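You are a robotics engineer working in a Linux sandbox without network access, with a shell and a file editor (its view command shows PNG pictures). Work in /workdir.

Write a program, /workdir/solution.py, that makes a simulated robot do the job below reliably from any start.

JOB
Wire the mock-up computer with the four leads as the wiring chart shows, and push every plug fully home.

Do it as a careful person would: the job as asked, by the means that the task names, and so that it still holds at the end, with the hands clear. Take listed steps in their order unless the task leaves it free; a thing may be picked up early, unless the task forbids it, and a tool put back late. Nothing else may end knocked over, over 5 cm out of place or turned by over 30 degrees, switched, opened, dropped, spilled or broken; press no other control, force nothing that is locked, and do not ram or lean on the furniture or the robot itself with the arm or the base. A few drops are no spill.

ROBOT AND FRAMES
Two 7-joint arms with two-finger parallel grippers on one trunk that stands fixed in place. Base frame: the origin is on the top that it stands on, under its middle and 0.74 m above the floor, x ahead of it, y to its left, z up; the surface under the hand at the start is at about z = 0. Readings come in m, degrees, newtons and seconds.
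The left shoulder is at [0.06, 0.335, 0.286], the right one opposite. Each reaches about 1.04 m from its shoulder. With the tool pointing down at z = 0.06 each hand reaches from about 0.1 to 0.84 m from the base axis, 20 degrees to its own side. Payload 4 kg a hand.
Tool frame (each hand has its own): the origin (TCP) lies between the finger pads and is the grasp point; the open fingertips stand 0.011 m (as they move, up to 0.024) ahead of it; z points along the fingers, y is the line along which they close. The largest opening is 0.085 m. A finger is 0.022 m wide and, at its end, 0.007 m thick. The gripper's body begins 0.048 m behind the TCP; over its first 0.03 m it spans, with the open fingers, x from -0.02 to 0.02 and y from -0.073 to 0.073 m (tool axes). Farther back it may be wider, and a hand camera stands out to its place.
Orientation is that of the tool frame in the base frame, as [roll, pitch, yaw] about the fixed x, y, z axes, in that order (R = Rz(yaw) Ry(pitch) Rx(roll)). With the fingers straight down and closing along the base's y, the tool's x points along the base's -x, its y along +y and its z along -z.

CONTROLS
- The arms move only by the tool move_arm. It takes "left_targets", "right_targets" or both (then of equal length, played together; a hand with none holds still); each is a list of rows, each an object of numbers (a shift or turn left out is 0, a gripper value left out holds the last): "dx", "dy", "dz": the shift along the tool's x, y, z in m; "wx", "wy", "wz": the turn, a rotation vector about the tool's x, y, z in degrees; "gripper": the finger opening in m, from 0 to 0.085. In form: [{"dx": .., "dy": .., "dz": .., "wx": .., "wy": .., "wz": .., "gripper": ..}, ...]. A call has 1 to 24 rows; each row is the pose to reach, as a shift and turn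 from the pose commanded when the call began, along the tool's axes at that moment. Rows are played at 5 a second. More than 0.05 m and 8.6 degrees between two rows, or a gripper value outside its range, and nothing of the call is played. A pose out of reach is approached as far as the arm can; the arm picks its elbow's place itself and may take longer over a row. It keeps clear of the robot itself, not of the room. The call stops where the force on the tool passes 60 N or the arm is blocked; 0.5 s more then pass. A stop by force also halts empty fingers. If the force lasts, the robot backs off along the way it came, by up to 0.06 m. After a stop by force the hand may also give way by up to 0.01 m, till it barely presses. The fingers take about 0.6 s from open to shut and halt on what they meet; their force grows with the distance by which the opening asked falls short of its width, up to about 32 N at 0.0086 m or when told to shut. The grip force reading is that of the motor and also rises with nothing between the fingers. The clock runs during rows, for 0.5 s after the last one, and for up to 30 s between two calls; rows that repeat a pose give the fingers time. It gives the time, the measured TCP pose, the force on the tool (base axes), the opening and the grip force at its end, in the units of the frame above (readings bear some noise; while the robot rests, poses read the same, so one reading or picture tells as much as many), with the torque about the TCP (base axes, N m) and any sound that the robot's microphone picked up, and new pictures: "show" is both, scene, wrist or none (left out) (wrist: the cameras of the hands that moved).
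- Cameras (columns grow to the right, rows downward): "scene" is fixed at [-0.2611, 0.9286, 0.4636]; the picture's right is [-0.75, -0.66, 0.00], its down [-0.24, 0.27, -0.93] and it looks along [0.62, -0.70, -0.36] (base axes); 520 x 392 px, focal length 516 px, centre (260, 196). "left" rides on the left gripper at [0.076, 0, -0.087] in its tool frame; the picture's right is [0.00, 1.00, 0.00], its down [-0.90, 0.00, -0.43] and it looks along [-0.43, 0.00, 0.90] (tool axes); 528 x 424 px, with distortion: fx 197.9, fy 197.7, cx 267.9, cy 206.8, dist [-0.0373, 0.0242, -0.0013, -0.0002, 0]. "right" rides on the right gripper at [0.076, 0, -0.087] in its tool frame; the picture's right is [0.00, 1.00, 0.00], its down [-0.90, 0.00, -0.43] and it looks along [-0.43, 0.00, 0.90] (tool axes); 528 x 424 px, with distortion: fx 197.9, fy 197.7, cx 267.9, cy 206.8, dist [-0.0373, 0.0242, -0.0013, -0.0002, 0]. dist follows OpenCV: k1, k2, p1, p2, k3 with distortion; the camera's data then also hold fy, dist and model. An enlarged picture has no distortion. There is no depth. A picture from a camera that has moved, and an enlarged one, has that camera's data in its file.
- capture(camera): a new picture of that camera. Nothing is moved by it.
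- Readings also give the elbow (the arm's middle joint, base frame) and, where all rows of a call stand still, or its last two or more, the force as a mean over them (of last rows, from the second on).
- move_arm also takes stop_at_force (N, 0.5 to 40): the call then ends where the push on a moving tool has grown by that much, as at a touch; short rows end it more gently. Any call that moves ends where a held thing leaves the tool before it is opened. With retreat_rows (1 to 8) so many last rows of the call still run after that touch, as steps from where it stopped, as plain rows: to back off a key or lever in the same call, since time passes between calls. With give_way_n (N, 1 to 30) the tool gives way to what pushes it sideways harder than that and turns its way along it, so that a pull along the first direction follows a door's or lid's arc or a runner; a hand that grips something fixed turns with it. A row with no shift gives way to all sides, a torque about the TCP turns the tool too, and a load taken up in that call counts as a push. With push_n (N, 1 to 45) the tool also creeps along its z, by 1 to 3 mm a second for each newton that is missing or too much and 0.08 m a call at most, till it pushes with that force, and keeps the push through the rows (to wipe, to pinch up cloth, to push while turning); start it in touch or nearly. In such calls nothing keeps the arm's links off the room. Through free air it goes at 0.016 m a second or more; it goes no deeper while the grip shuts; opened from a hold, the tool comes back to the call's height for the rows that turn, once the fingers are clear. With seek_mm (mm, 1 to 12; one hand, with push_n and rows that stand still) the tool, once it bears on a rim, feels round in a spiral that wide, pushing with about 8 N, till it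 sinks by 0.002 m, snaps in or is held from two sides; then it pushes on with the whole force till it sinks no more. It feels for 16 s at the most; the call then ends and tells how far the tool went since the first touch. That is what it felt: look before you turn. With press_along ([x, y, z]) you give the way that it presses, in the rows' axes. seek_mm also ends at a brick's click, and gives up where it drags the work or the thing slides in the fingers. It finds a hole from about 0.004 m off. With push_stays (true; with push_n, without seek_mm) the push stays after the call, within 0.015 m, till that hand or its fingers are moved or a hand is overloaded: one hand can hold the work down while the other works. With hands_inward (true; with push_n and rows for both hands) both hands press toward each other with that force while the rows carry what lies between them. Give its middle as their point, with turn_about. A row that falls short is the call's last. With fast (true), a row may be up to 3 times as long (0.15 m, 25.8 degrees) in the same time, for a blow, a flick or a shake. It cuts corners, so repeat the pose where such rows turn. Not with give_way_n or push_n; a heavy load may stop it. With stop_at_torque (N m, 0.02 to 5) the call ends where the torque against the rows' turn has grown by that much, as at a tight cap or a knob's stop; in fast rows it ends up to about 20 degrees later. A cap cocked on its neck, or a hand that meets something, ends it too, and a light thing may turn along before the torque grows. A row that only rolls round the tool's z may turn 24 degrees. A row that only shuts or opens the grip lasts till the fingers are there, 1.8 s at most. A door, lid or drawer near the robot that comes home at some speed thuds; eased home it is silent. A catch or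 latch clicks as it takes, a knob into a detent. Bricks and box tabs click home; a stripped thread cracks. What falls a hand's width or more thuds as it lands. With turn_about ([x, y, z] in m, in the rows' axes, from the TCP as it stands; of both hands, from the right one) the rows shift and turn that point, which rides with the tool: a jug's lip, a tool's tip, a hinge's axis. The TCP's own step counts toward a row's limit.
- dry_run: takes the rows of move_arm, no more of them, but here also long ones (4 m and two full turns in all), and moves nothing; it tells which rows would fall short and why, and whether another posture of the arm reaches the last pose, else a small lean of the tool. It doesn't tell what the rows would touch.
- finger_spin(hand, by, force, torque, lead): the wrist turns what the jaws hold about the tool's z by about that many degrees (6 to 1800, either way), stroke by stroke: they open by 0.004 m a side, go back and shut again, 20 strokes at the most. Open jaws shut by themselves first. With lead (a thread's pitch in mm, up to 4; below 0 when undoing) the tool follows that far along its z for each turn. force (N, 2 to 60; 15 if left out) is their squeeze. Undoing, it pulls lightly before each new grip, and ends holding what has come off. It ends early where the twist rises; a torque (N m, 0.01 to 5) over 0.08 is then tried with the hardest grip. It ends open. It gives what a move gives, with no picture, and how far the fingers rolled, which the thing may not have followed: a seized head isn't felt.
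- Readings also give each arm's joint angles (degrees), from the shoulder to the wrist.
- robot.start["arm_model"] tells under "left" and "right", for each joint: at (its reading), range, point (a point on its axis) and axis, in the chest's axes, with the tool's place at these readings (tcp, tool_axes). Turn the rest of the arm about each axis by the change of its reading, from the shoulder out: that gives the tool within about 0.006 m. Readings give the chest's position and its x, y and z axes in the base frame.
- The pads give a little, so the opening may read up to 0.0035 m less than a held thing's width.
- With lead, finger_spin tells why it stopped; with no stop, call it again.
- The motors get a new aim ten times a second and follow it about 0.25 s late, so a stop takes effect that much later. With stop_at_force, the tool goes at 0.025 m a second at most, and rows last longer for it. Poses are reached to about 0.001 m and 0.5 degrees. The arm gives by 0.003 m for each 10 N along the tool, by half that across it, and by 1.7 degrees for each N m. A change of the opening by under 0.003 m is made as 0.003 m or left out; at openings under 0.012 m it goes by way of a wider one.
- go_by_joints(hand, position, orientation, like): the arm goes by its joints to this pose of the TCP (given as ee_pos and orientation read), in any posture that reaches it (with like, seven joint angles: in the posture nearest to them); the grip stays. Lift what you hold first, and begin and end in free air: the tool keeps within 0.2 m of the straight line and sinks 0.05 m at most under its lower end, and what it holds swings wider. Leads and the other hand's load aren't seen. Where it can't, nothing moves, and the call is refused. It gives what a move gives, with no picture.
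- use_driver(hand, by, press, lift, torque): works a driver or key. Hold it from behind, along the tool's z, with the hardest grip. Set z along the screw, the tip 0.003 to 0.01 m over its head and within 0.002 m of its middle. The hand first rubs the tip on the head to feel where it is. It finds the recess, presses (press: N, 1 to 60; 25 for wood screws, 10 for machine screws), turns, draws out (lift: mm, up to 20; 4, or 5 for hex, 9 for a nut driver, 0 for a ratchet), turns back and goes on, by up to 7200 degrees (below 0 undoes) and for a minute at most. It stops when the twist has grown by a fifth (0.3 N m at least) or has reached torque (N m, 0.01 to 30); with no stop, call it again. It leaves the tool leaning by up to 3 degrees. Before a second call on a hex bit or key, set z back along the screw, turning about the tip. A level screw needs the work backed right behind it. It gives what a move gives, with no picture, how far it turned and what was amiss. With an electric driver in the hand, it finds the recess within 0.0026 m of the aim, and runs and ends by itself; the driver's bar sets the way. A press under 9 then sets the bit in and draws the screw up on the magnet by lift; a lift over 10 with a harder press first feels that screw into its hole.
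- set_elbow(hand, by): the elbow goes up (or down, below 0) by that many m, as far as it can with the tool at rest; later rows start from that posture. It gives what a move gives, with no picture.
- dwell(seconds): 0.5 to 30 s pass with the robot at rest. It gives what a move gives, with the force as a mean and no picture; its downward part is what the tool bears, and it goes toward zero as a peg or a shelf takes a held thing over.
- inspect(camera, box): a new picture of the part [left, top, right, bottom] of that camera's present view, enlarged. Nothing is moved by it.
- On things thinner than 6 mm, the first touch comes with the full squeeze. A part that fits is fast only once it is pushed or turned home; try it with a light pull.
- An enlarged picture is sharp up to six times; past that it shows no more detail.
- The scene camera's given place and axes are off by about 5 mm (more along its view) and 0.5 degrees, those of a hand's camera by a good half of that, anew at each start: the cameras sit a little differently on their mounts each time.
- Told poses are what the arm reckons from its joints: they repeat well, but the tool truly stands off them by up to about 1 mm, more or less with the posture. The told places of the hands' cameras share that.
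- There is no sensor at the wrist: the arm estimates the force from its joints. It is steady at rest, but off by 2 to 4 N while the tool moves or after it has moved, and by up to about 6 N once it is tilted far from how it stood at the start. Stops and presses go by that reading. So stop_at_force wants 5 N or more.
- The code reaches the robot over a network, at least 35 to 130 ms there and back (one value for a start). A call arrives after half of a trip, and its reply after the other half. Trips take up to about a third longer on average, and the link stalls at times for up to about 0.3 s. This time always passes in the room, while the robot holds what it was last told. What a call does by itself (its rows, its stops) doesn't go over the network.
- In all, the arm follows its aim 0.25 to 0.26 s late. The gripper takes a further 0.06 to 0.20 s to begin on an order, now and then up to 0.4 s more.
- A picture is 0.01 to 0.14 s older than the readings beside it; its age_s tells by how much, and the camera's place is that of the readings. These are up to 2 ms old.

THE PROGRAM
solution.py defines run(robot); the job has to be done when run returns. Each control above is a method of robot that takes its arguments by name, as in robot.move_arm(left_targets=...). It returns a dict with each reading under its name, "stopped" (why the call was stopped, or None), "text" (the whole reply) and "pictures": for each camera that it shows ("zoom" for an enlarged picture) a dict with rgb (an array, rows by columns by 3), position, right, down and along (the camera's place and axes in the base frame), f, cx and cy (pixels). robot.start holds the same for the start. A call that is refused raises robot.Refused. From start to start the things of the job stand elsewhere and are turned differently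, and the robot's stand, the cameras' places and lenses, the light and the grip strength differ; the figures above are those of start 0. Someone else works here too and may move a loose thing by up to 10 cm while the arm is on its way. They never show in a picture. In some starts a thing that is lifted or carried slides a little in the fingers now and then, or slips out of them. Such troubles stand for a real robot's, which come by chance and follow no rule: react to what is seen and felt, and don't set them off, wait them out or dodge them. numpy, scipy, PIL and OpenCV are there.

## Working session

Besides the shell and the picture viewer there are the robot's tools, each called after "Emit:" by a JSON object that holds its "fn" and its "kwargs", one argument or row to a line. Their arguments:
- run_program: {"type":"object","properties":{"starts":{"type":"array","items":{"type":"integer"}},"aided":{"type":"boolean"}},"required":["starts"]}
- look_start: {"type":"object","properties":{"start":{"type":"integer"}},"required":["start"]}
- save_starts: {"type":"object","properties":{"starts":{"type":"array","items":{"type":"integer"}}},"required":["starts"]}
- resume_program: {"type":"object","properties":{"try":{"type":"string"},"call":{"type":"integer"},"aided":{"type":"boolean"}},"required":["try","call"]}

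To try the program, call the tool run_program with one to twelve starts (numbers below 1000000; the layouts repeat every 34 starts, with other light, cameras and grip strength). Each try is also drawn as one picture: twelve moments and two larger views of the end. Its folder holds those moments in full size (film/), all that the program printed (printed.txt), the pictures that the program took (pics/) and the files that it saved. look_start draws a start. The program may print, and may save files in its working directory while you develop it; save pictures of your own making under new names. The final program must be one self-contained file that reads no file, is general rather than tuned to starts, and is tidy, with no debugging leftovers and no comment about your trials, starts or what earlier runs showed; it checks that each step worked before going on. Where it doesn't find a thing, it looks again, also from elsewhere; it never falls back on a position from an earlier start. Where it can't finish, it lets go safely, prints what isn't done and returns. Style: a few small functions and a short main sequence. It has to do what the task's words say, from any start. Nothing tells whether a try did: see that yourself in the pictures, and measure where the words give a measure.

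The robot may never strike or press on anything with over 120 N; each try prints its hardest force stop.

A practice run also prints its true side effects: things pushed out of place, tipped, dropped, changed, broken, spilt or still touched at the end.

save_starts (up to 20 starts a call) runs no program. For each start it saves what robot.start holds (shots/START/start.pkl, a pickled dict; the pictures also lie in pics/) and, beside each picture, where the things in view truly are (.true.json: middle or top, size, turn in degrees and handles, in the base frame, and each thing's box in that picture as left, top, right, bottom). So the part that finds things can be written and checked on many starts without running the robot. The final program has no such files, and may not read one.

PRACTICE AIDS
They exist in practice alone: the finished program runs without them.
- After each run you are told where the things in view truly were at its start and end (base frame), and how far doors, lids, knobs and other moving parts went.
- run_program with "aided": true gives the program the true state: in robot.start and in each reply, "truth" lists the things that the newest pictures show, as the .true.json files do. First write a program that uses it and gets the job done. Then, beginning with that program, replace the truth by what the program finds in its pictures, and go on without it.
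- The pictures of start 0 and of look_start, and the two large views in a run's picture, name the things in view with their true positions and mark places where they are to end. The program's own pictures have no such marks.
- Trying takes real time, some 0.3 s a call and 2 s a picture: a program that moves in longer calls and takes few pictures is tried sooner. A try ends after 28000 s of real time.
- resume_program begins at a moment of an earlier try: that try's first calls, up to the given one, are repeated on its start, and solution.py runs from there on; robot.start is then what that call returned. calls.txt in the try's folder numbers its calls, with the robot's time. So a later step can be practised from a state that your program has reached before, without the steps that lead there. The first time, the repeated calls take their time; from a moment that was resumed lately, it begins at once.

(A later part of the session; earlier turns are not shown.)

Emit:
{"fn": "run_program", "kwargs": {
  "starts": [20400,21662,22921,24181,25440,26699,27958,29217,30476,31735,32994,34254],
  "aided": false
}}

```text
start 20400: the program ran to its end; ended at 600 s after 382 calls; force stops 0; side effects: none; picture: runs/027_start20400/film.png
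truly, at the start (base frame, m): yellow video lead middle [0.269, 0.594, 0.003]; yellow video plug middle [0.371, 0.626, 0.006], turned -90.0 degrees; yellow video plug middle [0.371, 0.562, 0.006], turned -90.0 degrees; red power lead middle [0.216, 0.496, 0.003]; red power plug middle [0.322, 0.488, 0.006], turned -110.0 degrees; red power plug middle [0.301, 0.431, 0.006], turned -116.0 degrees; green audio lead middle [0.259, 0.402, 0.003]; green audio plug middle [0.366, 0.378, 0.006], turned -120.0 degrees; green audio plug middle [0.333, 0.323, 0.006], turned -120.0 degrees; blue usb lead middle [0.251, 0.23, 0.003]; blue usb plug middle [0.354, 0.204, 0.005], turned -121.0 degrees; blue usb plug middle [0.321, 0.149, 0.005], turned -121.0 degrees; yellow keycap middle [0.36, 0.01, 0.016], turned -90.0 degrees; green keycap middle [0.36, -0.04, 0.016], turned -90.0 degrees; red keycap middle [0.31, 0.01, 0.016], turned -90.0 degrees; blue keycap middle [0.31, -0.04, 0.016], turned -90.0 degrees
truly, at the end (base frame, m): yellow video lead middle [0.315, 0.323, 0.017]; yellow video plug middle [0.405, 0.417, 0.034], turned -90.0 degrees; yellow video plug middle [0.405, 0.229, 0.034], turned -91.0 degrees; red power lead middle [0.309, 0.562, 0.018]; red power plug middle [0.405, 0.63, 0.034], turned -90.0 degrees; red power plug middle [0.405, 0.493, 0.034], turned -90.0 degrees; green audio lead middle [0.326, 0.225, 0.016]; green audio plug middle [0.408, 0.341, 0.034], turned -90.0 degrees; green audio plug middle [0.407, 0.109, 0.034], turned -90.0 degrees; blue usb lead middle [0.308, 0.507, 0.016]; blue usb plug middle [0.405, 0.563, 0.034], turned -90.0 degrees; blue usb plug middle [0.405, 0.455, 0.034], turned -90.0 degrees; wiring chart middle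 [0.598, 0.385, 0.255], turned -90.0 degrees; card cage middle [0.29, -0.62, 0.058], turned -90.0 degrees; blue kit board middle [0.305, -0.62, 0.012], turned -90.0 degrees; oak retaining bar middle [0.39, -0.62, 0.015], turned -90.0 degrees
All eight plugs are home.

start 21662: the program ran to its end; ended at 603 s after 381 calls; force stops 0; side effects: none; picture: runs/027_start21662/film.png
truly, at the start (base frame, m): yellow video lead middle [0.258, 0.457, 0.003]; yellow video plug middle [0.364, 0.446, 0.006], turned -114.0 degrees; yellow video plug middle [0.338, 0.387, 0.006], turned -114.0 degrees; red power lead middle [0.25, 0.291, 0.003]; red power plug middle [0.351, 0.328, 0.006], turned -88.0 degrees; red power plug middle [0.354, 0.264, 0.006], turned -88.0 degrees; green audio lead middle [0.237, 0.182, 0.003]; green audio plug middle [0.338, 0.223, 0.006], turned -85.0 degrees; green audio plug middle [0.344, 0.159, 0.006], turned -85.0 degrees; blue usb lead middle [0.306, 0.114, 0.003]; blue usb plug middle [0.416, 0.127, 0.005], turned -108.0 degrees; blue usb plug middle [0.396, 0.066, 0.005], turned -108.0 degrees; wiring chart middle [0.648, 0.235, 0.255], turned -90.0 degrees; green key switch middle [0.305, -0.118, 0.019], turned -90.0 degrees; red keycap middle [0.36, -0.14, 0.016], turned -90.0 degrees; yellow keycap middle [0.41, -0.14, 0.016], turned -90.0 degrees
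truly, at the end (base frame, m): yellow video lead middle [0.365, 0.173, 0.017]; yellow video plug middle [0.455, 0.267, 0.034], turned -90.0 degrees; yellow video plug middle [0.455, 0.079, 0.034], turned -91.0 degrees; red power lead middle [0.359, 0.412, 0.018]; red power plug middle [0.455, 0.48, 0.034], turned -90.0 degrees; red power plug middle [0.455, 0.343, 0.034], turned -90.0 degrees; green audio lead middle [0.376, 0.075, 0.016]; green audio plug middle [0.458, 0.191, 0.034], turned -90.0 degrees; green audio plug middle [0.457, -0.041, 0.034], turned -90.0 degrees; blue usb lead middle [0.357, 0.352, 0.018]; blue usb plug middle [0.455, 0.413, 0.034], turned -90.0 degrees; blue usb plug middle [0.455, 0.305, 0.034], turned -90.0 degrees; wiring chart middle [0.648, 0.235, 0.255], turned -90.0 degrees; keypad case middle [0.355, -0.32, 0.027], turned -90.0 degrees
All eight plugs are home.

start 22921: the program ran to its end; ended at 623 s after 386 calls; force stops 0; side effects: none; picture: runs/027_start22921/film.png
truly, at the start (base frame, m): yellow video lead middle [0.145, 0.125, 0.003]; yellow video plug middle [0.246, 0.159, 0.006], turned -89.0 degrees; yellow video plug middle [0.247, 0.095, 0.006], turned -89.0 degrees; red power lead middle [0.251, 0.044, 0.004]; red power plug middle [0.334, 0.11, 0.006], turned -67.0 degrees; red power plug middle [0.358, 0.052, 0.006], turned -72.0 degrees; green audio lead middle [0.24, -0.023, 0.004]; green audio plug middle [0.347, -0.012, 0.006], turned -98.0 degrees; green audio plug middle [0.339, -0.068, 0.006], turned -102.0 degrees; blue usb lead middle [0.17, -0.138, 0.003]; blue usb plug middle [0.269, -0.1, 0.005], turned -86.0 degrees; blue usb plug middle [0.274, -0.163,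 0.005], turned -86.0 degrees; wiring chart middle [0.598, 0.035, 0.255], turned -90.0 degrees; yellow keycap middle [0.36, -0.34, 0.016], turned -90.0 degrees; red keycap middle [0.31, -0.34, 0.016], turned -90.0 degrees; green key switch middle [0.255, -0.318, 0.019], turned -90.0 degrees
truly, at the end (base frame, m): yellow video lead middle [0.315, -0.027, 0.016]; yellow video plug middle [0.405, 0.067, 0.033], turned -90.0 degrees; yellow video plug middle [0.405, -0.121, 0.034], turned -90.0 degrees; red power lead middle [0.322, 0.207, 0.022]; red power plug middle [0.405, 0.28, 0.034], turned 90.0 degrees; red power plug middle [0.405, 0.143, 0.034], turned 90.0 degrees; green audio lead middle [0.325, -0.124, 0.017]; green audio plug middle [0.407, -0.009, 0.034], turned -90.0 degrees; green audio plug middle [0.407, -0.241, 0.034], turned -90.0 degrees; blue usb lead middle [0.308, 0.164, 0.016]; blue usb plug middle [0.405, 0.213, 0.034], turned -90.0 degrees; blue usb plug middle [0.405, 0.105, 0.033], turned -90.0 degrees; wiring chart middle [0.598, 0.035, 0.255], turned -90.0 degrees; keypad case middle [0.305, -0.52, 0.027], turned -90.0 degrees; yellow key switch middle [0.255, -0.399, 0.019], turned -90.0 degrees; teal kit board middle [0.305, -0.52, 0.008], turned -90.0 degrees
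All eight plugs are home.

start 24181: the program ran to its end; ended at 572 s after 377 calls; force stops 0; side effects: none; picture: runs/027_start24181/film.png
truly, at the start (base frame, m): yellow video lead middle [0.183, 0.403, 0.003]; yellow video plug middle [0.289, 0.387, 0.006], turned -116.0 degrees; yellow video plug middle [0.26, 0.33, 0.006], turned -116.0 degrees; red power lead middle [0.264, 0.203, 0.003]; red power plug middle [0.344, 0.274, 0.006], turned -66.0 degrees; red power plug middle [0.37, 0.215, 0.006], turned -66.0 degrees; green audio lead middle [0.24, 0.117, 0.003]; green audio plug middle [0.348, 0.125, 0.006], turned -103.0 degrees; green audio plug middle [0.334, 0.063, 0.006], turned -103.0 degrees; blue usb lead middle [0.256, -0.004, 0.003]; blue usb plug middle [0.362, -0.01, 0.005], turned -110.0 degrees; blue usb plug middle [0.34, -0.07, 0.005], turned -110.0 degrees; wiring chart middle [0.598, 0.185, 0.255], turned -90.0 degrees; yellow keycap middle [0.36, -0.19, 0.016], turned -90.0 degrees; red keycap middle [0.31, -0.19, 0.016], turned -90.0 degrees; green key switch middle [0.255, -0.168, 0.019], turned -90.0 degrees
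truly, at the end (base frame, m): yellow video lead middle [0.315, 0.123, 0.016]; yellow video plug middle [0.405, 0.217, 0.034], turned -90.0 degrees; yellow video plug middle [0.405, 0.029, 0.033], turned -90.0 degrees; red power lead middle [0.309, 0.361, 0.017]; red power plug middle [0.405, 0.43, 0.033], turned -90.0 degrees; red power plug middle [0.405, 0.293, 0.034], turned -90.0 degrees; green audio lead middle [0.325, 0.025, 0.018]; green audio plug middle [0.407, 0.141, 0.034], turned -90.0 degrees; green audio plug middle [0.407, -0.091, 0.034], turned -90.0 degrees; blue usb lead middle [0.308, 0.31, 0.016]; blue usb plug middle [0.405, 0.363, 0.034], turned -90.0 degrees; blue usb plug middle [0.405, 0.255, 0.034], turned -90.0 degrees; wiring chart middle [0.598, 0.185, 0.255], turned -90.0 degrees; keypad case middle [0.305, -0.37, 0.027], turned -90.0 degrees; teal kit board middle [0.305, -0.37, 0.008], turned -90.0 degrees
All eight plugs are home.

start 25440: the program ran to its end; ended at 537 s after 357 calls; force stops 0; side effects: none; picture: runs/027_start25440/film.png
truly, at the start (base frame, m): yellow video lead middle [0.241, 0.419, 0.003]; yellow video plug middle [0.336, 0.467, 0.006], turned -81.0 degrees; yellow video plug middle [0.346, 0.404, 0.006], turned -81.0 degrees; red power lead middle [0.235, 0.298, 0.003]; red power plug middle [0.328, 0.352, 0.006], turned -77.0 degrees; red power plug middle [0.341, 0.289, 0.006], turned -77.0 degrees; green audio lead middle [0.182, 0.178, 0.003]; green audio plug middle [0.288, 0.202, 0.006], turned -94.0 degrees; green audio plug middle [0.283, 0.139, 0.006], turned -94.0 degrees; blue usb lead middle [0.237, 0.084, 0.003]; blue usb plug middle [0.343, 0.079, 0.005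], turned -110.0 degrees; blue usb plug middle [0.321, 0.019, 0.005], turned -110.0 degrees; wiring chart middle [0.598, 0.235, 0.255], turned -90.0 degrees; yellow keycap middle [0.36, -0.14, 0.016], turned -90.0 degrees; green key switch middle [0.255, -0.118, 0.019], turned -90.0 degrees; red keycap middle [0.31, -0.14, 0.016], turned -90.0 degrees
truly, at the end (base frame, m): yellow video lead middle [0.315, 0.173, 0.017]; yellow video plug middle [0.405, 0.267, 0.034], turned -90.0 degrees; yellow video plug middle [0.405, 0.079, 0.033], turned -90.0 degrees; red power lead middle [0.309, 0.412, 0.018]; red power plug middle [0.405, 0.48, 0.034], turned -90.0 degrees; red power plug middle [0.405, 0.343, 0.034], turned -90.0 degrees; green audio lead middle [0.325, 0.076, 0.017]; green audio plug middle [0.407, 0.191, 0.034], turned -90.0 degrees; green audio plug middle [0.407, -0.041, 0.034], turned -90.0 degrees; blue usb lead middle [0.307, 0.358, 0.016]; blue usb plug middle [0.405, 0.413, 0.034], turned -90.0 degrees; blue usb plug middle [0.405, 0.305, 0.034], turned -90.0 degrees; wiring chart middle [0.598, 0.235, 0.255], turned -90.0 degrees; keypad case middle [0.305, -0.32, 0.027], turned -90.0 degrees
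All eight plugs are home.

start 26699: the program ran to its end; ended at 606 s after 381 calls; force stops 0; side effects: none; picture: runs/027_start26699/film.png
truly, at the start (base frame, m): yellow video lead middle [0.192, 0.419, 0.003]; yellow video plug middle [0.299, 0.42, 0.006], turned -107.0 degrees; yellow video plug middle [0.28, 0.359, 0.006], turned -107.0 degrees; red power lead middle [0.194, 0.22, 0.003]; red power plug middle [0.289, 0.268, 0.006], turned -80.0 degrees; red power plug middle [0.3, 0.205, 0.006], turned -80.0 degrees; green audio lead middle [0.217, 0.083, 0.003]; green audio plug middle [0.314, 0.133, 0.006], turned -80.0 degrees; green audio plug middle [0.325, 0.07, 0.006], turned -80.0 degrees; blue usb lead middle [0.246, -0.06, 0.003]; blue usb plug middle [0.339, -0.009, 0.005], turned -79.0 degrees; blue usb plug middle [0.352, -0.072, 0.005], turned -79.0 degrees; wiring chart middle [0.6, 0.176, 0.255], turned -91.0 degrees; yellow keycap middle [0.36, -0.19, 0.016], turned -90.0 degrees; green key switch middle [0.255, -0.168, 0.019], turned -90.0 degrees; red keycap middle [0.31, -0.19, 0.016], turned -90.0 degrees
truly, at the end (base frame, m): yellow video lead middle [0.315, 0.124, 0.016]; yellow video plug middle [0.405, 0.217, 0.034], turned -90.0 degrees; yellow video plug middle [0.404, 0.029, 0.034], turned -90.0 degrees; red power lead middle [0.309, 0.361, 0.016]; red power plug middle [0.405, 0.43, 0.034], turned -90.0 degrees; red power plug middle [0.405, 0.293, 0.034], turned -90.0 degrees; green audio lead middle [0.325, 0.026, 0.018]; green audio plug middle [0.408, 0.141, 0.034], turned -90.0 degrees; green audio plug middle [0.407, -0.091, 0.034], turned -90.0 degrees; blue usb lead middle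 [0.308, 0.311, 0.015]; blue usb plug middle [0.405, 0.363, 0.034], turned -90.0 degrees; blue usb plug middle [0.405, 0.255, 0.033], turned -90.0 degrees; wiring chart middle [0.6, 0.176, 0.255], turned -91.0 degrees; keypad case middle [0.305, -0.37, 0.027], turned -90.0 degrees; teal kit board middle [0.305, -0.37, 0.008], turned -90.0 degrees
All eight plugs are home.

start 27958: the program ran to its end; ended at 572 s after 378 calls; force stops 0; side effects: none; picture: runs/027_start27958/film.png
truly, at the start (base frame, m): yellow video lead middle [0.223, 0.386, 0.003]; yellow video plug middle [0.304, 0.456, 0.006], turned -67.0 degrees; yellow video plug middle [0.329, 0.397, 0.006], turned -67.0 degrees; red power lead middle [0.228, 0.276, 0.003]; red power plug middle [0.332, 0.302, 0.006], turned -93.0 degrees; red power plug middle [0.328, 0.238, 0.006], turned -93.0 degrees; green audio lead middle [0.264, 0.098, 0.003]; green audio plug middle [0.335, 0.18, 0.006], turned -58.0 degrees; green audio plug middle [0.369, 0.126, 0.006], turned -58.0 degrees; blue usb lead middle [0.172, 0.036, 0.004]; blue usb plug middle [0.265, 0.088, 0.006], turned -77.0 degrees; blue usb plug middle [0.277, 0.026, 0.005], turned -78.0 degrees; wiring chart middle [0.598, 0.235, 0.255], turned -90.0 degrees; yellow keycap middle [0.36, -0.14, 0.016], turned -90.0 degrees; green key switch middle [0.255, -0.118, 0.019], turned -90.0 degrees; red keycap middle [0.31, -0.14, 0.016], turned -90.0 degrees
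truly, at the end (base frame, m): yellow video lead middle [0.315, 0.173, 0.017]; yellow video plug middle [0.404, 0.267, 0.034], turned -90.0 degrees; yellow video plug middle [0.404, 0.079, 0.034], turned -91.0 degrees; red power lead middle [0.309, 0.412, 0.017]; red power plug middle [0.405, 0.48, 0.034], turned -90.0 degrees; red power plug middle [0.405, 0.343, 0.033], turned -90.0 degrees; green audio lead middle [0.325, 0.076, 0.017]; green audio plug middle [0.407, 0.191, 0.034], turned -90.0 degrees; green audio plug middle [0.407, -0.041, 0.034], turned -91.0 degrees; blue usb lead middle [0.307, 0.358, 0.017]; blue usb plug middle [0.405, 0.413, 0.034], turned -90.0 degrees; blue usb plug middle [0.405, 0.305, 0.034], turned -90.0 degrees; wiring chart middle [0.598, 0.235, 0.255], turned -90.0 degrees; keypad case middle [0.305, -0.32, 0.027], turned -90.0 degrees
All eight plugs are home.

start 29217: the program ran to its end; ended at 575 s after 379 calls; force stops 0; side effects: none; picture: runs/027_start29217/film.png
truly, at the start (base frame, m): yellow video lead middle [0.184, 0.375, 0.003]; yellow video plug middle [0.262, 0.448, 0.006], turned -64.0 degrees; yellow video plug middle [0.289, 0.39, 0.006], turned -64.0 degrees; red power lead middle [0.221, 0.296, 0.003]; red power plug middle [0.326, 0.316, 0.006], turned -97.0 degrees; red power plug middle [0.318, 0.252, 0.006], turned -97.0 degrees; green audio lead middle [0.243, 0.138, 0.003]; green audio plug middle [0.33, 0.204, 0.006], turned -70.0 degrees; green audio plug middle [0.352, 0.144, 0.006], turned -70.0 degrees; blue usb lead middle [0.181, 0.0, 0.003]; blue usb plug middle [0.274, 0.052, 0.005], turned -78.0 degrees; blue usb plug middle [0.287, -0.01, 0.005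], turned -78.0 degrees; wiring chart middle [0.601, 0.243, 0.255], turned -89.0 degrees; yellow keycap middle [0.36, -0.14, 0.016], turned -90.0 degrees; green key switch middle [0.255, -0.118, 0.019], turned -90.0 degrees; red keycap middle [0.31, -0.14, 0.016], turned -90.0 degrees
truly, at the end (base frame, m): yellow video lead middle [0.315, 0.173, 0.016]; yellow video plug middle [0.405, 0.267, 0.034], turned -90.0 degrees; yellow video plug middle [0.405, 0.079, 0.033], turned -90.0 degrees; red power lead middle [0.308, 0.412, 0.017]; red power plug middle [0.405, 0.48, 0.033], turned -90.0 degrees; red power plug middle [0.405, 0.343, 0.034], turned -90.0 degrees; green audio lead middle [0.325, 0.076, 0.017]; green audio plug middle [0.407, 0.191, 0.034], turned -90.0 degrees; green audio plug middle [0.407, -0.041, 0.034], turned -91.0 degrees; blue usb lead middle [0.307, 0.357, 0.016]; blue usb plug middle [0.405, 0.413, 0.033], turned -90.0 degrees; blue usb plug middle [0.405, 0.305, 0.034], turned -90.0 degrees; wiring chart middle [0.601, 0.243, 0.255], turned -89.0 degrees; keypad case middle [0.305, -0.32, 0.027], turned -90.0 degrees
All eight plugs are home.

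start 30476: the program ran to its end; ended at 592 s after 384 calls; force stops 0; side effects: none; picture: runs/027_start30476/film.png
truly, at the start (base frame, m): yellow video lead middle [0.257, 0.225, 0.003]; yellow video plug middle [0.358, 0.261, 0.006], turned -88.0 degrees; yellow video plug middle [0.36, 0.197, 0.006], turned -88.0 degrees; red power lead middle [0.268, 0.136, 0.003]; red power plug middle [0.373, 0.157, 0.006], turned -96.0 degrees; red power plug middle [0.365, 0.093, 0.006], turned -96.0 degrees; green audio lead middle [0.164, 0.091, 0.003]; green audio plug middle [0.273, 0.091, 0.006], turned -103.0 degrees; green audio plug middle [0.254, 0.031, 0.006], turned -108.0 degrees; blue usb lead middle [0.167, -0.138, 0.003]; blue usb plug middle [0.264, -0.094, 0.005], turned -83.0 degrees; blue usb plug middle [0.272, -0.158, 0.005], turned -83.0 degrees; wiring chart middle [0.598, 0.035, 0.255], turned -90.0 degrees; yellow keycap middle [0.36, -0.34, 0.016], turned -90.0 degrees
truly, at the end (base frame, m): yellow video lead middle [0.315, -0.027, 0.016]; yellow video plug middle [0.405, 0.067, 0.033], turned -90.0 degrees; yellow video plug middle [0.405, -0.121, 0.034], turned -90.0 degrees; red power lead middle [0.309, 0.212, 0.018]; red power plug middle [0.405, 0.28, 0.034], turned -90.0 degrees; red power plug middle [0.405, 0.143, 0.034], turned -90.0 degrees; green audio lead middle [0.326, -0.125, 0.017]; green audio plug middle [0.407, -0.009, 0.034], turned -90.0 degrees; green audio plug middle [0.407, -0.241, 0.034], turned -90.0 degrees; blue usb lead middle [0.307, 0.161, 0.019]; blue usb plug middle [0.405, 0.213, 0.034], turned -90.0 degrees; blue usb plug middle [0.405, 0.105, 0.034], turned -90.0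 degrees; wiring chart middle [0.598, 0.035, 0.255], turned -90.0 degrees; keypad case middle [0.305, -0.52, 0.027], turned -90.0 degrees; yellow key switch middle [0.255, -0.399, 0.019], turned -90.0 degrees; teal kit board middle [0.305, -0.52, 0.008], turned -90.0 degrees
All eight plugs are home.

start 31735: the program ran to its end; ended at 537 s after 360 calls; force stops 0; side effects: none; picture: runs/027_start31735/film.png
truly, at the start (base frame, m): yellow video lead middle [0.242, 0.289, 0.004]; yellow video plug middle [0.346, 0.317, 0.006], turned -89.0 degrees; yellow video plug middle [0.341, 0.251, 0.006], turned -95.0 degrees; red power lead middle [0.26, 0.222, 0.003]; red power plug middle [0.365, 0.199, 0.006], turned -120.0 degrees; red power plug middle [0.333, 0.144, 0.006], turned -119.0 degrees; green audio lead middle [0.26, -0.032, 0.003]; green audio plug middle [0.366, -0.008, 0.006], turned -94.0 degrees; green audio plug middle [0.361, -0.072, 0.006], turned -94.0 degrees; blue usb lead middle [0.176, -0.149, 0.003]; blue usb plug middle [0.282, -0.138, 0.005], turned -102.0 degrees; blue usb plug middle [0.269, -0.201, 0.005], turned -102.0 degrees; wiring chart middle [0.598, 0.035, 0.255], turned -90.0 degrees; yellow keycap middle [0.36, -0.34, 0.016], turned -90.0 degrees; red keycap middle [0.31, -0.34, 0.016], turned -90.0 degrees; green key switch middle [0.255, -0.318, 0.019], turned -90.0 degrees
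truly, at the end (base frame, m): yellow video lead middle [0.316, -0.028, 0.017]; yellow video plug middle [0.405, 0.067, 0.033], turned -90.0 degrees; yellow video plug middle [0.405, -0.121, 0.034], turned -90.0 degrees; red power lead middle [0.309, 0.212, 0.018]; red power plug middle [0.405, 0.28, 0.034], turned -90.0 degrees; red power plug middle [0.405, 0.143, 0.034], turned -90.0 degrees; green audio lead middle [0.325, -0.124, 0.017]; green audio plug middle [0.407, -0.009, 0.034], turned -89.0 degrees; green audio plug middle [0.407, -0.241, 0.034], turned -90.0 degrees; blue usb lead middle [0.307, 0.161, 0.019]; blue usb plug middle [0.405, 0.213, 0.034], turned -90.0 degrees; blue usb plug middle [0.405, 0.105, 0.034], turned -90.0 degrees; wiring chart middle [0.598, 0.035, 0.255], turned -90.0 degrees; keypad case middle [0.305, -0.52, 0.027], turned -90.0 degrees; yellow key switch middle [0.255, -0.399, 0.019], turned -90.0 degrees; teal kit board middle [0.305, -0.52, 0.008], turned -90.0 degrees
All eight plugs are home.

start 32994: the program ran to its end; ended at 586 s after 381 calls; force stops 0; side effects: none; picture: runs/027_start32994/film.png
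truly, at the start (base frame, m): yellow video lead middle [0.279, 0.385, 0.003]; yellow video plug middle [0.384, 0.406, 0.006], turned -96.0 degrees; yellow video plug middle [0.377, 0.342, 0.006], turned -96.0 degrees; red power lead middle [0.271, 0.233, 0.003]; red power plug middle [0.368, 0.278, 0.006], turned -83.0 degrees; red power plug middle [0.377, 0.214, 0.006], turned -83.0 degrees; green audio lead middle [0.293, 0.108, 0.003]; green audio plug middle [0.381, 0.172, 0.006], turned -72.0 degrees; green audio plug middle [0.402, 0.112, 0.006], turned -70.0 degrees; blue usb lead middle [0.249, -0.006, 0.003]; blue usb plug middle [0.334, 0.049, 0.005], turned -73.0 degrees; blue usb plug middle [0.357, 0.003, 0.005], turned -76.0 degrees; wiring chart middle [0.648, 0.185, 0.255], turned -90.0 degrees; green key switch middle [0.305, -0.168, 0.019], turned -90.0 degrees; red keycap middle [0.36, -0.19, 0.016], turned -90.0 degrees; yellow keycap middle [0.41, -0.19, 0.016], turned -90.0 degrees
truly, at the end (base frame, m): yellow video lead middle [0.365, 0.123, 0.016]; yellow video plug middle [0.455, 0.217, 0.034], turned -90.0 degrees; yellow video plug middle [0.455, 0.029, 0.034], turned -91.0 degrees; red power lead middle [0.359, 0.362, 0.018]; red power plug middle [0.455, 0.43, 0.034], turned -90.0 degrees; red power plug middle [0.455, 0.293, 0.034], turned -90.0 degrees; green audio lead middle [0.376, 0.026, 0.016]; green audio plug middle [0.457, 0.141, 0.034], turned -90.0 degrees; green audio plug middle [0.457, -0.091, 0.034], turned -90.0 degrees; blue usb lead middle [0.358, 0.311, 0.016]; blue usb plug middle [0.455, 0.363, 0.034], turned -90.0 degrees; blue usb plug middle [0.455, 0.255, 0.034], turned -90.0 degrees; keypad case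 middle [0.355, -0.37, 0.027], turned -90.0 degrees; wiring chart middle [0.648, 0.185, 0.255], turned -90.0 degrees; teal kit board middle [0.355, -0.37, 0.008], turned -90.0 degrees
All eight plugs are home.

start 34254: the program ran to its end; ended at 592 s after 381 calls; force stops 0; side effects: none; picture: runs/027_start34254/film.png
truly, at the start (base frame, m): yellow video lead middle [0.23, 0.314, 0.003]; yellow video plug middle [0.336, 0.306, 0.006], turned -112.0 degrees; yellow video plug middle [0.313, 0.247, 0.006], turned -112.0 degrees; red power lead middle [0.194, 0.1, 0.003]; red power plug middle [0.29, 0.148, 0.006], turned -81.0 degrees; red power plug middle [0.3, 0.084, 0.006], turned -81.0 degrees; green audio lead middle [0.182, 0.021, 0.003]; green audio plug middle [0.29, 0.033, 0.006], turned -101.0 degrees; green audio plug middle [0.278, -0.03, 0.006], turned -101.0 degrees; blue usb lead middle [0.256, -0.102, 0.003]; blue usb plug middle [0.357, -0.135, 0.005], turned -126.0 degrees; blue usb plug middle [0.32, -0.187, 0.005], turned -126.0 degrees; wiring chart middle [0.599, 0.042, 0.255], turned -89.0 degrees; yellow keycap middle [0.36, -0.34, 0.016], turned -90.0 degrees; red keycap middle [0.31, -0.34, 0.016], turned -90.0 degrees; green key switch middle [0.255, -0.318, 0.019], turned -90.0 degrees
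truly, at the end (base frame, m): yellow video lead middle [0.316, -0.027, 0.018]; yellow video plug middle [0.405, 0.067, 0.035], turned -90.0 degrees; yellow video plug middle [0.405, -0.121, 0.034], turned -90.0 degrees; red power lead middle [0.309, 0.212, 0.018]; red power plug middle [0.405, 0.28, 0.034], turned -90.0 degrees; red power plug middle [0.405, 0.143, 0.034], turned -90.0 degrees; green audio lead middle [0.325, -0.126, 0.016]; green audio plug middle [0.407, -0.009, 0.034], turned -89.0 degrees; green audio plug middle [0.407, -0.241, 0.034], turned -90.0 degrees; blue usb lead middle [0.307, 0.161, 0.018]; blue usb plug middle [0.405, 0.213, 0.034], turned -90.0 degrees; blue usb plug middle [0.405, 0.105, 0.034], turned -90.0 degrees; wiring chart middle [0.599, 0.042, 0.255], turned -89.0 degrees; keypad case middle [0.305, -0.52, 0.027], turned -90.0 degrees; yellow key switch middle [0.255, -0.399, 0.019], turned -90.0 degrees; teal kit board middle [0.305, -0.52, 0.008], turned -90.0 degrees
All eight plugs are home.
```

View /workdir/runs/027_start22921/film.png

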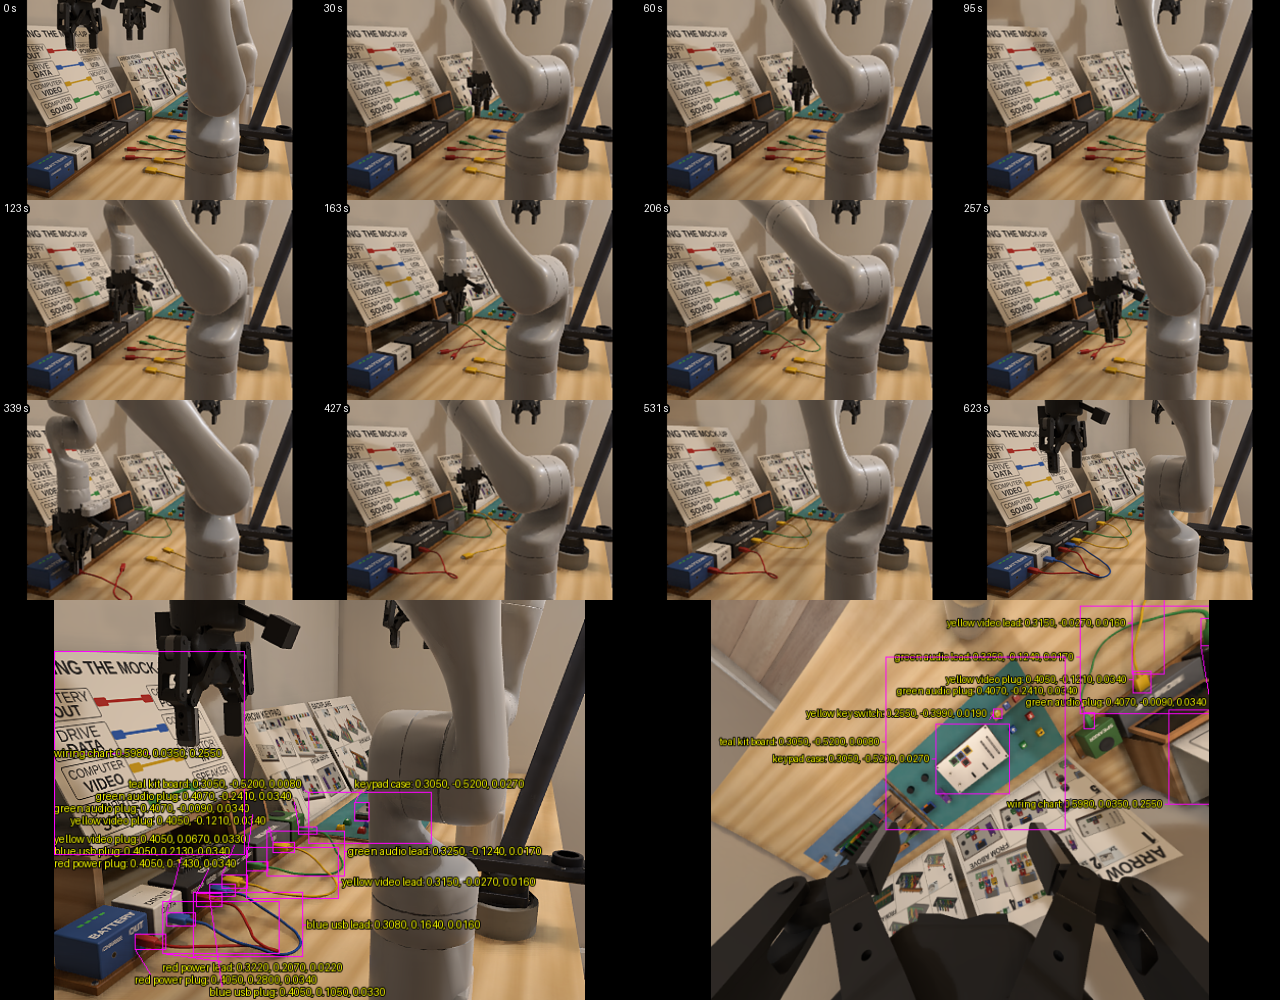

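```bash
cd /workdir && ls runs/027_start22921/pics | tail -40; ls runs/027_start22921/film; ls; 
```

```text
344_zoom.json
344_zoom.png
358_zoom.json
358_zoom.png
360_zoom.json
360_zoom.png
374_zoom.json
374_zoom.png
377_zoom.json
377_zoom.png
379_zoom.json
379_zoom.png
381_zoom.json
381_zoom.png
383_zoom.json
383_zoom.png
385_zoom.json
385_zoom.png
394_zoom.json
394_zoom.png
396_zoom.json
396_zoom.png
411_zoom.json
411_zoom.png
413_zoom.json
413_zoom.png
415_zoom.json
415_zoom.png
417_zoom.json
417_zoom.png
419_zoom.json
419_zoom.png
421_zoom.json
421_zoom.png
423_zoom.json
423_zoom.png
425_zoom.json
425_zoom.png
427_zoom.json
427_zoom.png
00_0s.png
01_30s.png
02_60s.png
03_95s.png
04_123s.png
05_163s.png
06_206s.png
07_257s.png
08_339s.png
09_427s.png
10_531s.png
11_623s.png
build.sh
colstat.py
e1.py
e2.py
ed.py
final.py
final_v4.py
geo.py
hand.py
hold.py
hold2.py
hold3.py
holds.pkl
k2.py
k3.py
kin.py
land.py
lay.py
lg.py
m12.pkl
mate.py
off.py
ortho.py
pics
probe_lib.py
qs.py
runs
sh2.py
shots
show.py
sim.py
sm.py
solution.py
src
start0
t1.py
t10.py
t11.py
t12.py
t13.py
t14.py
t15.py
t16.py
t17.py
t18.py
t19.pkl
t19.py
t19b.py
t2.py
t20.py
t21.pkl
t21.py
t21b.py
t22.pkl
t22.py
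t3.py
t4.py
t5.py
t6.py
t7.py
t8.py
t9.py
tools_view.py
tr.py
v
vis.py
```

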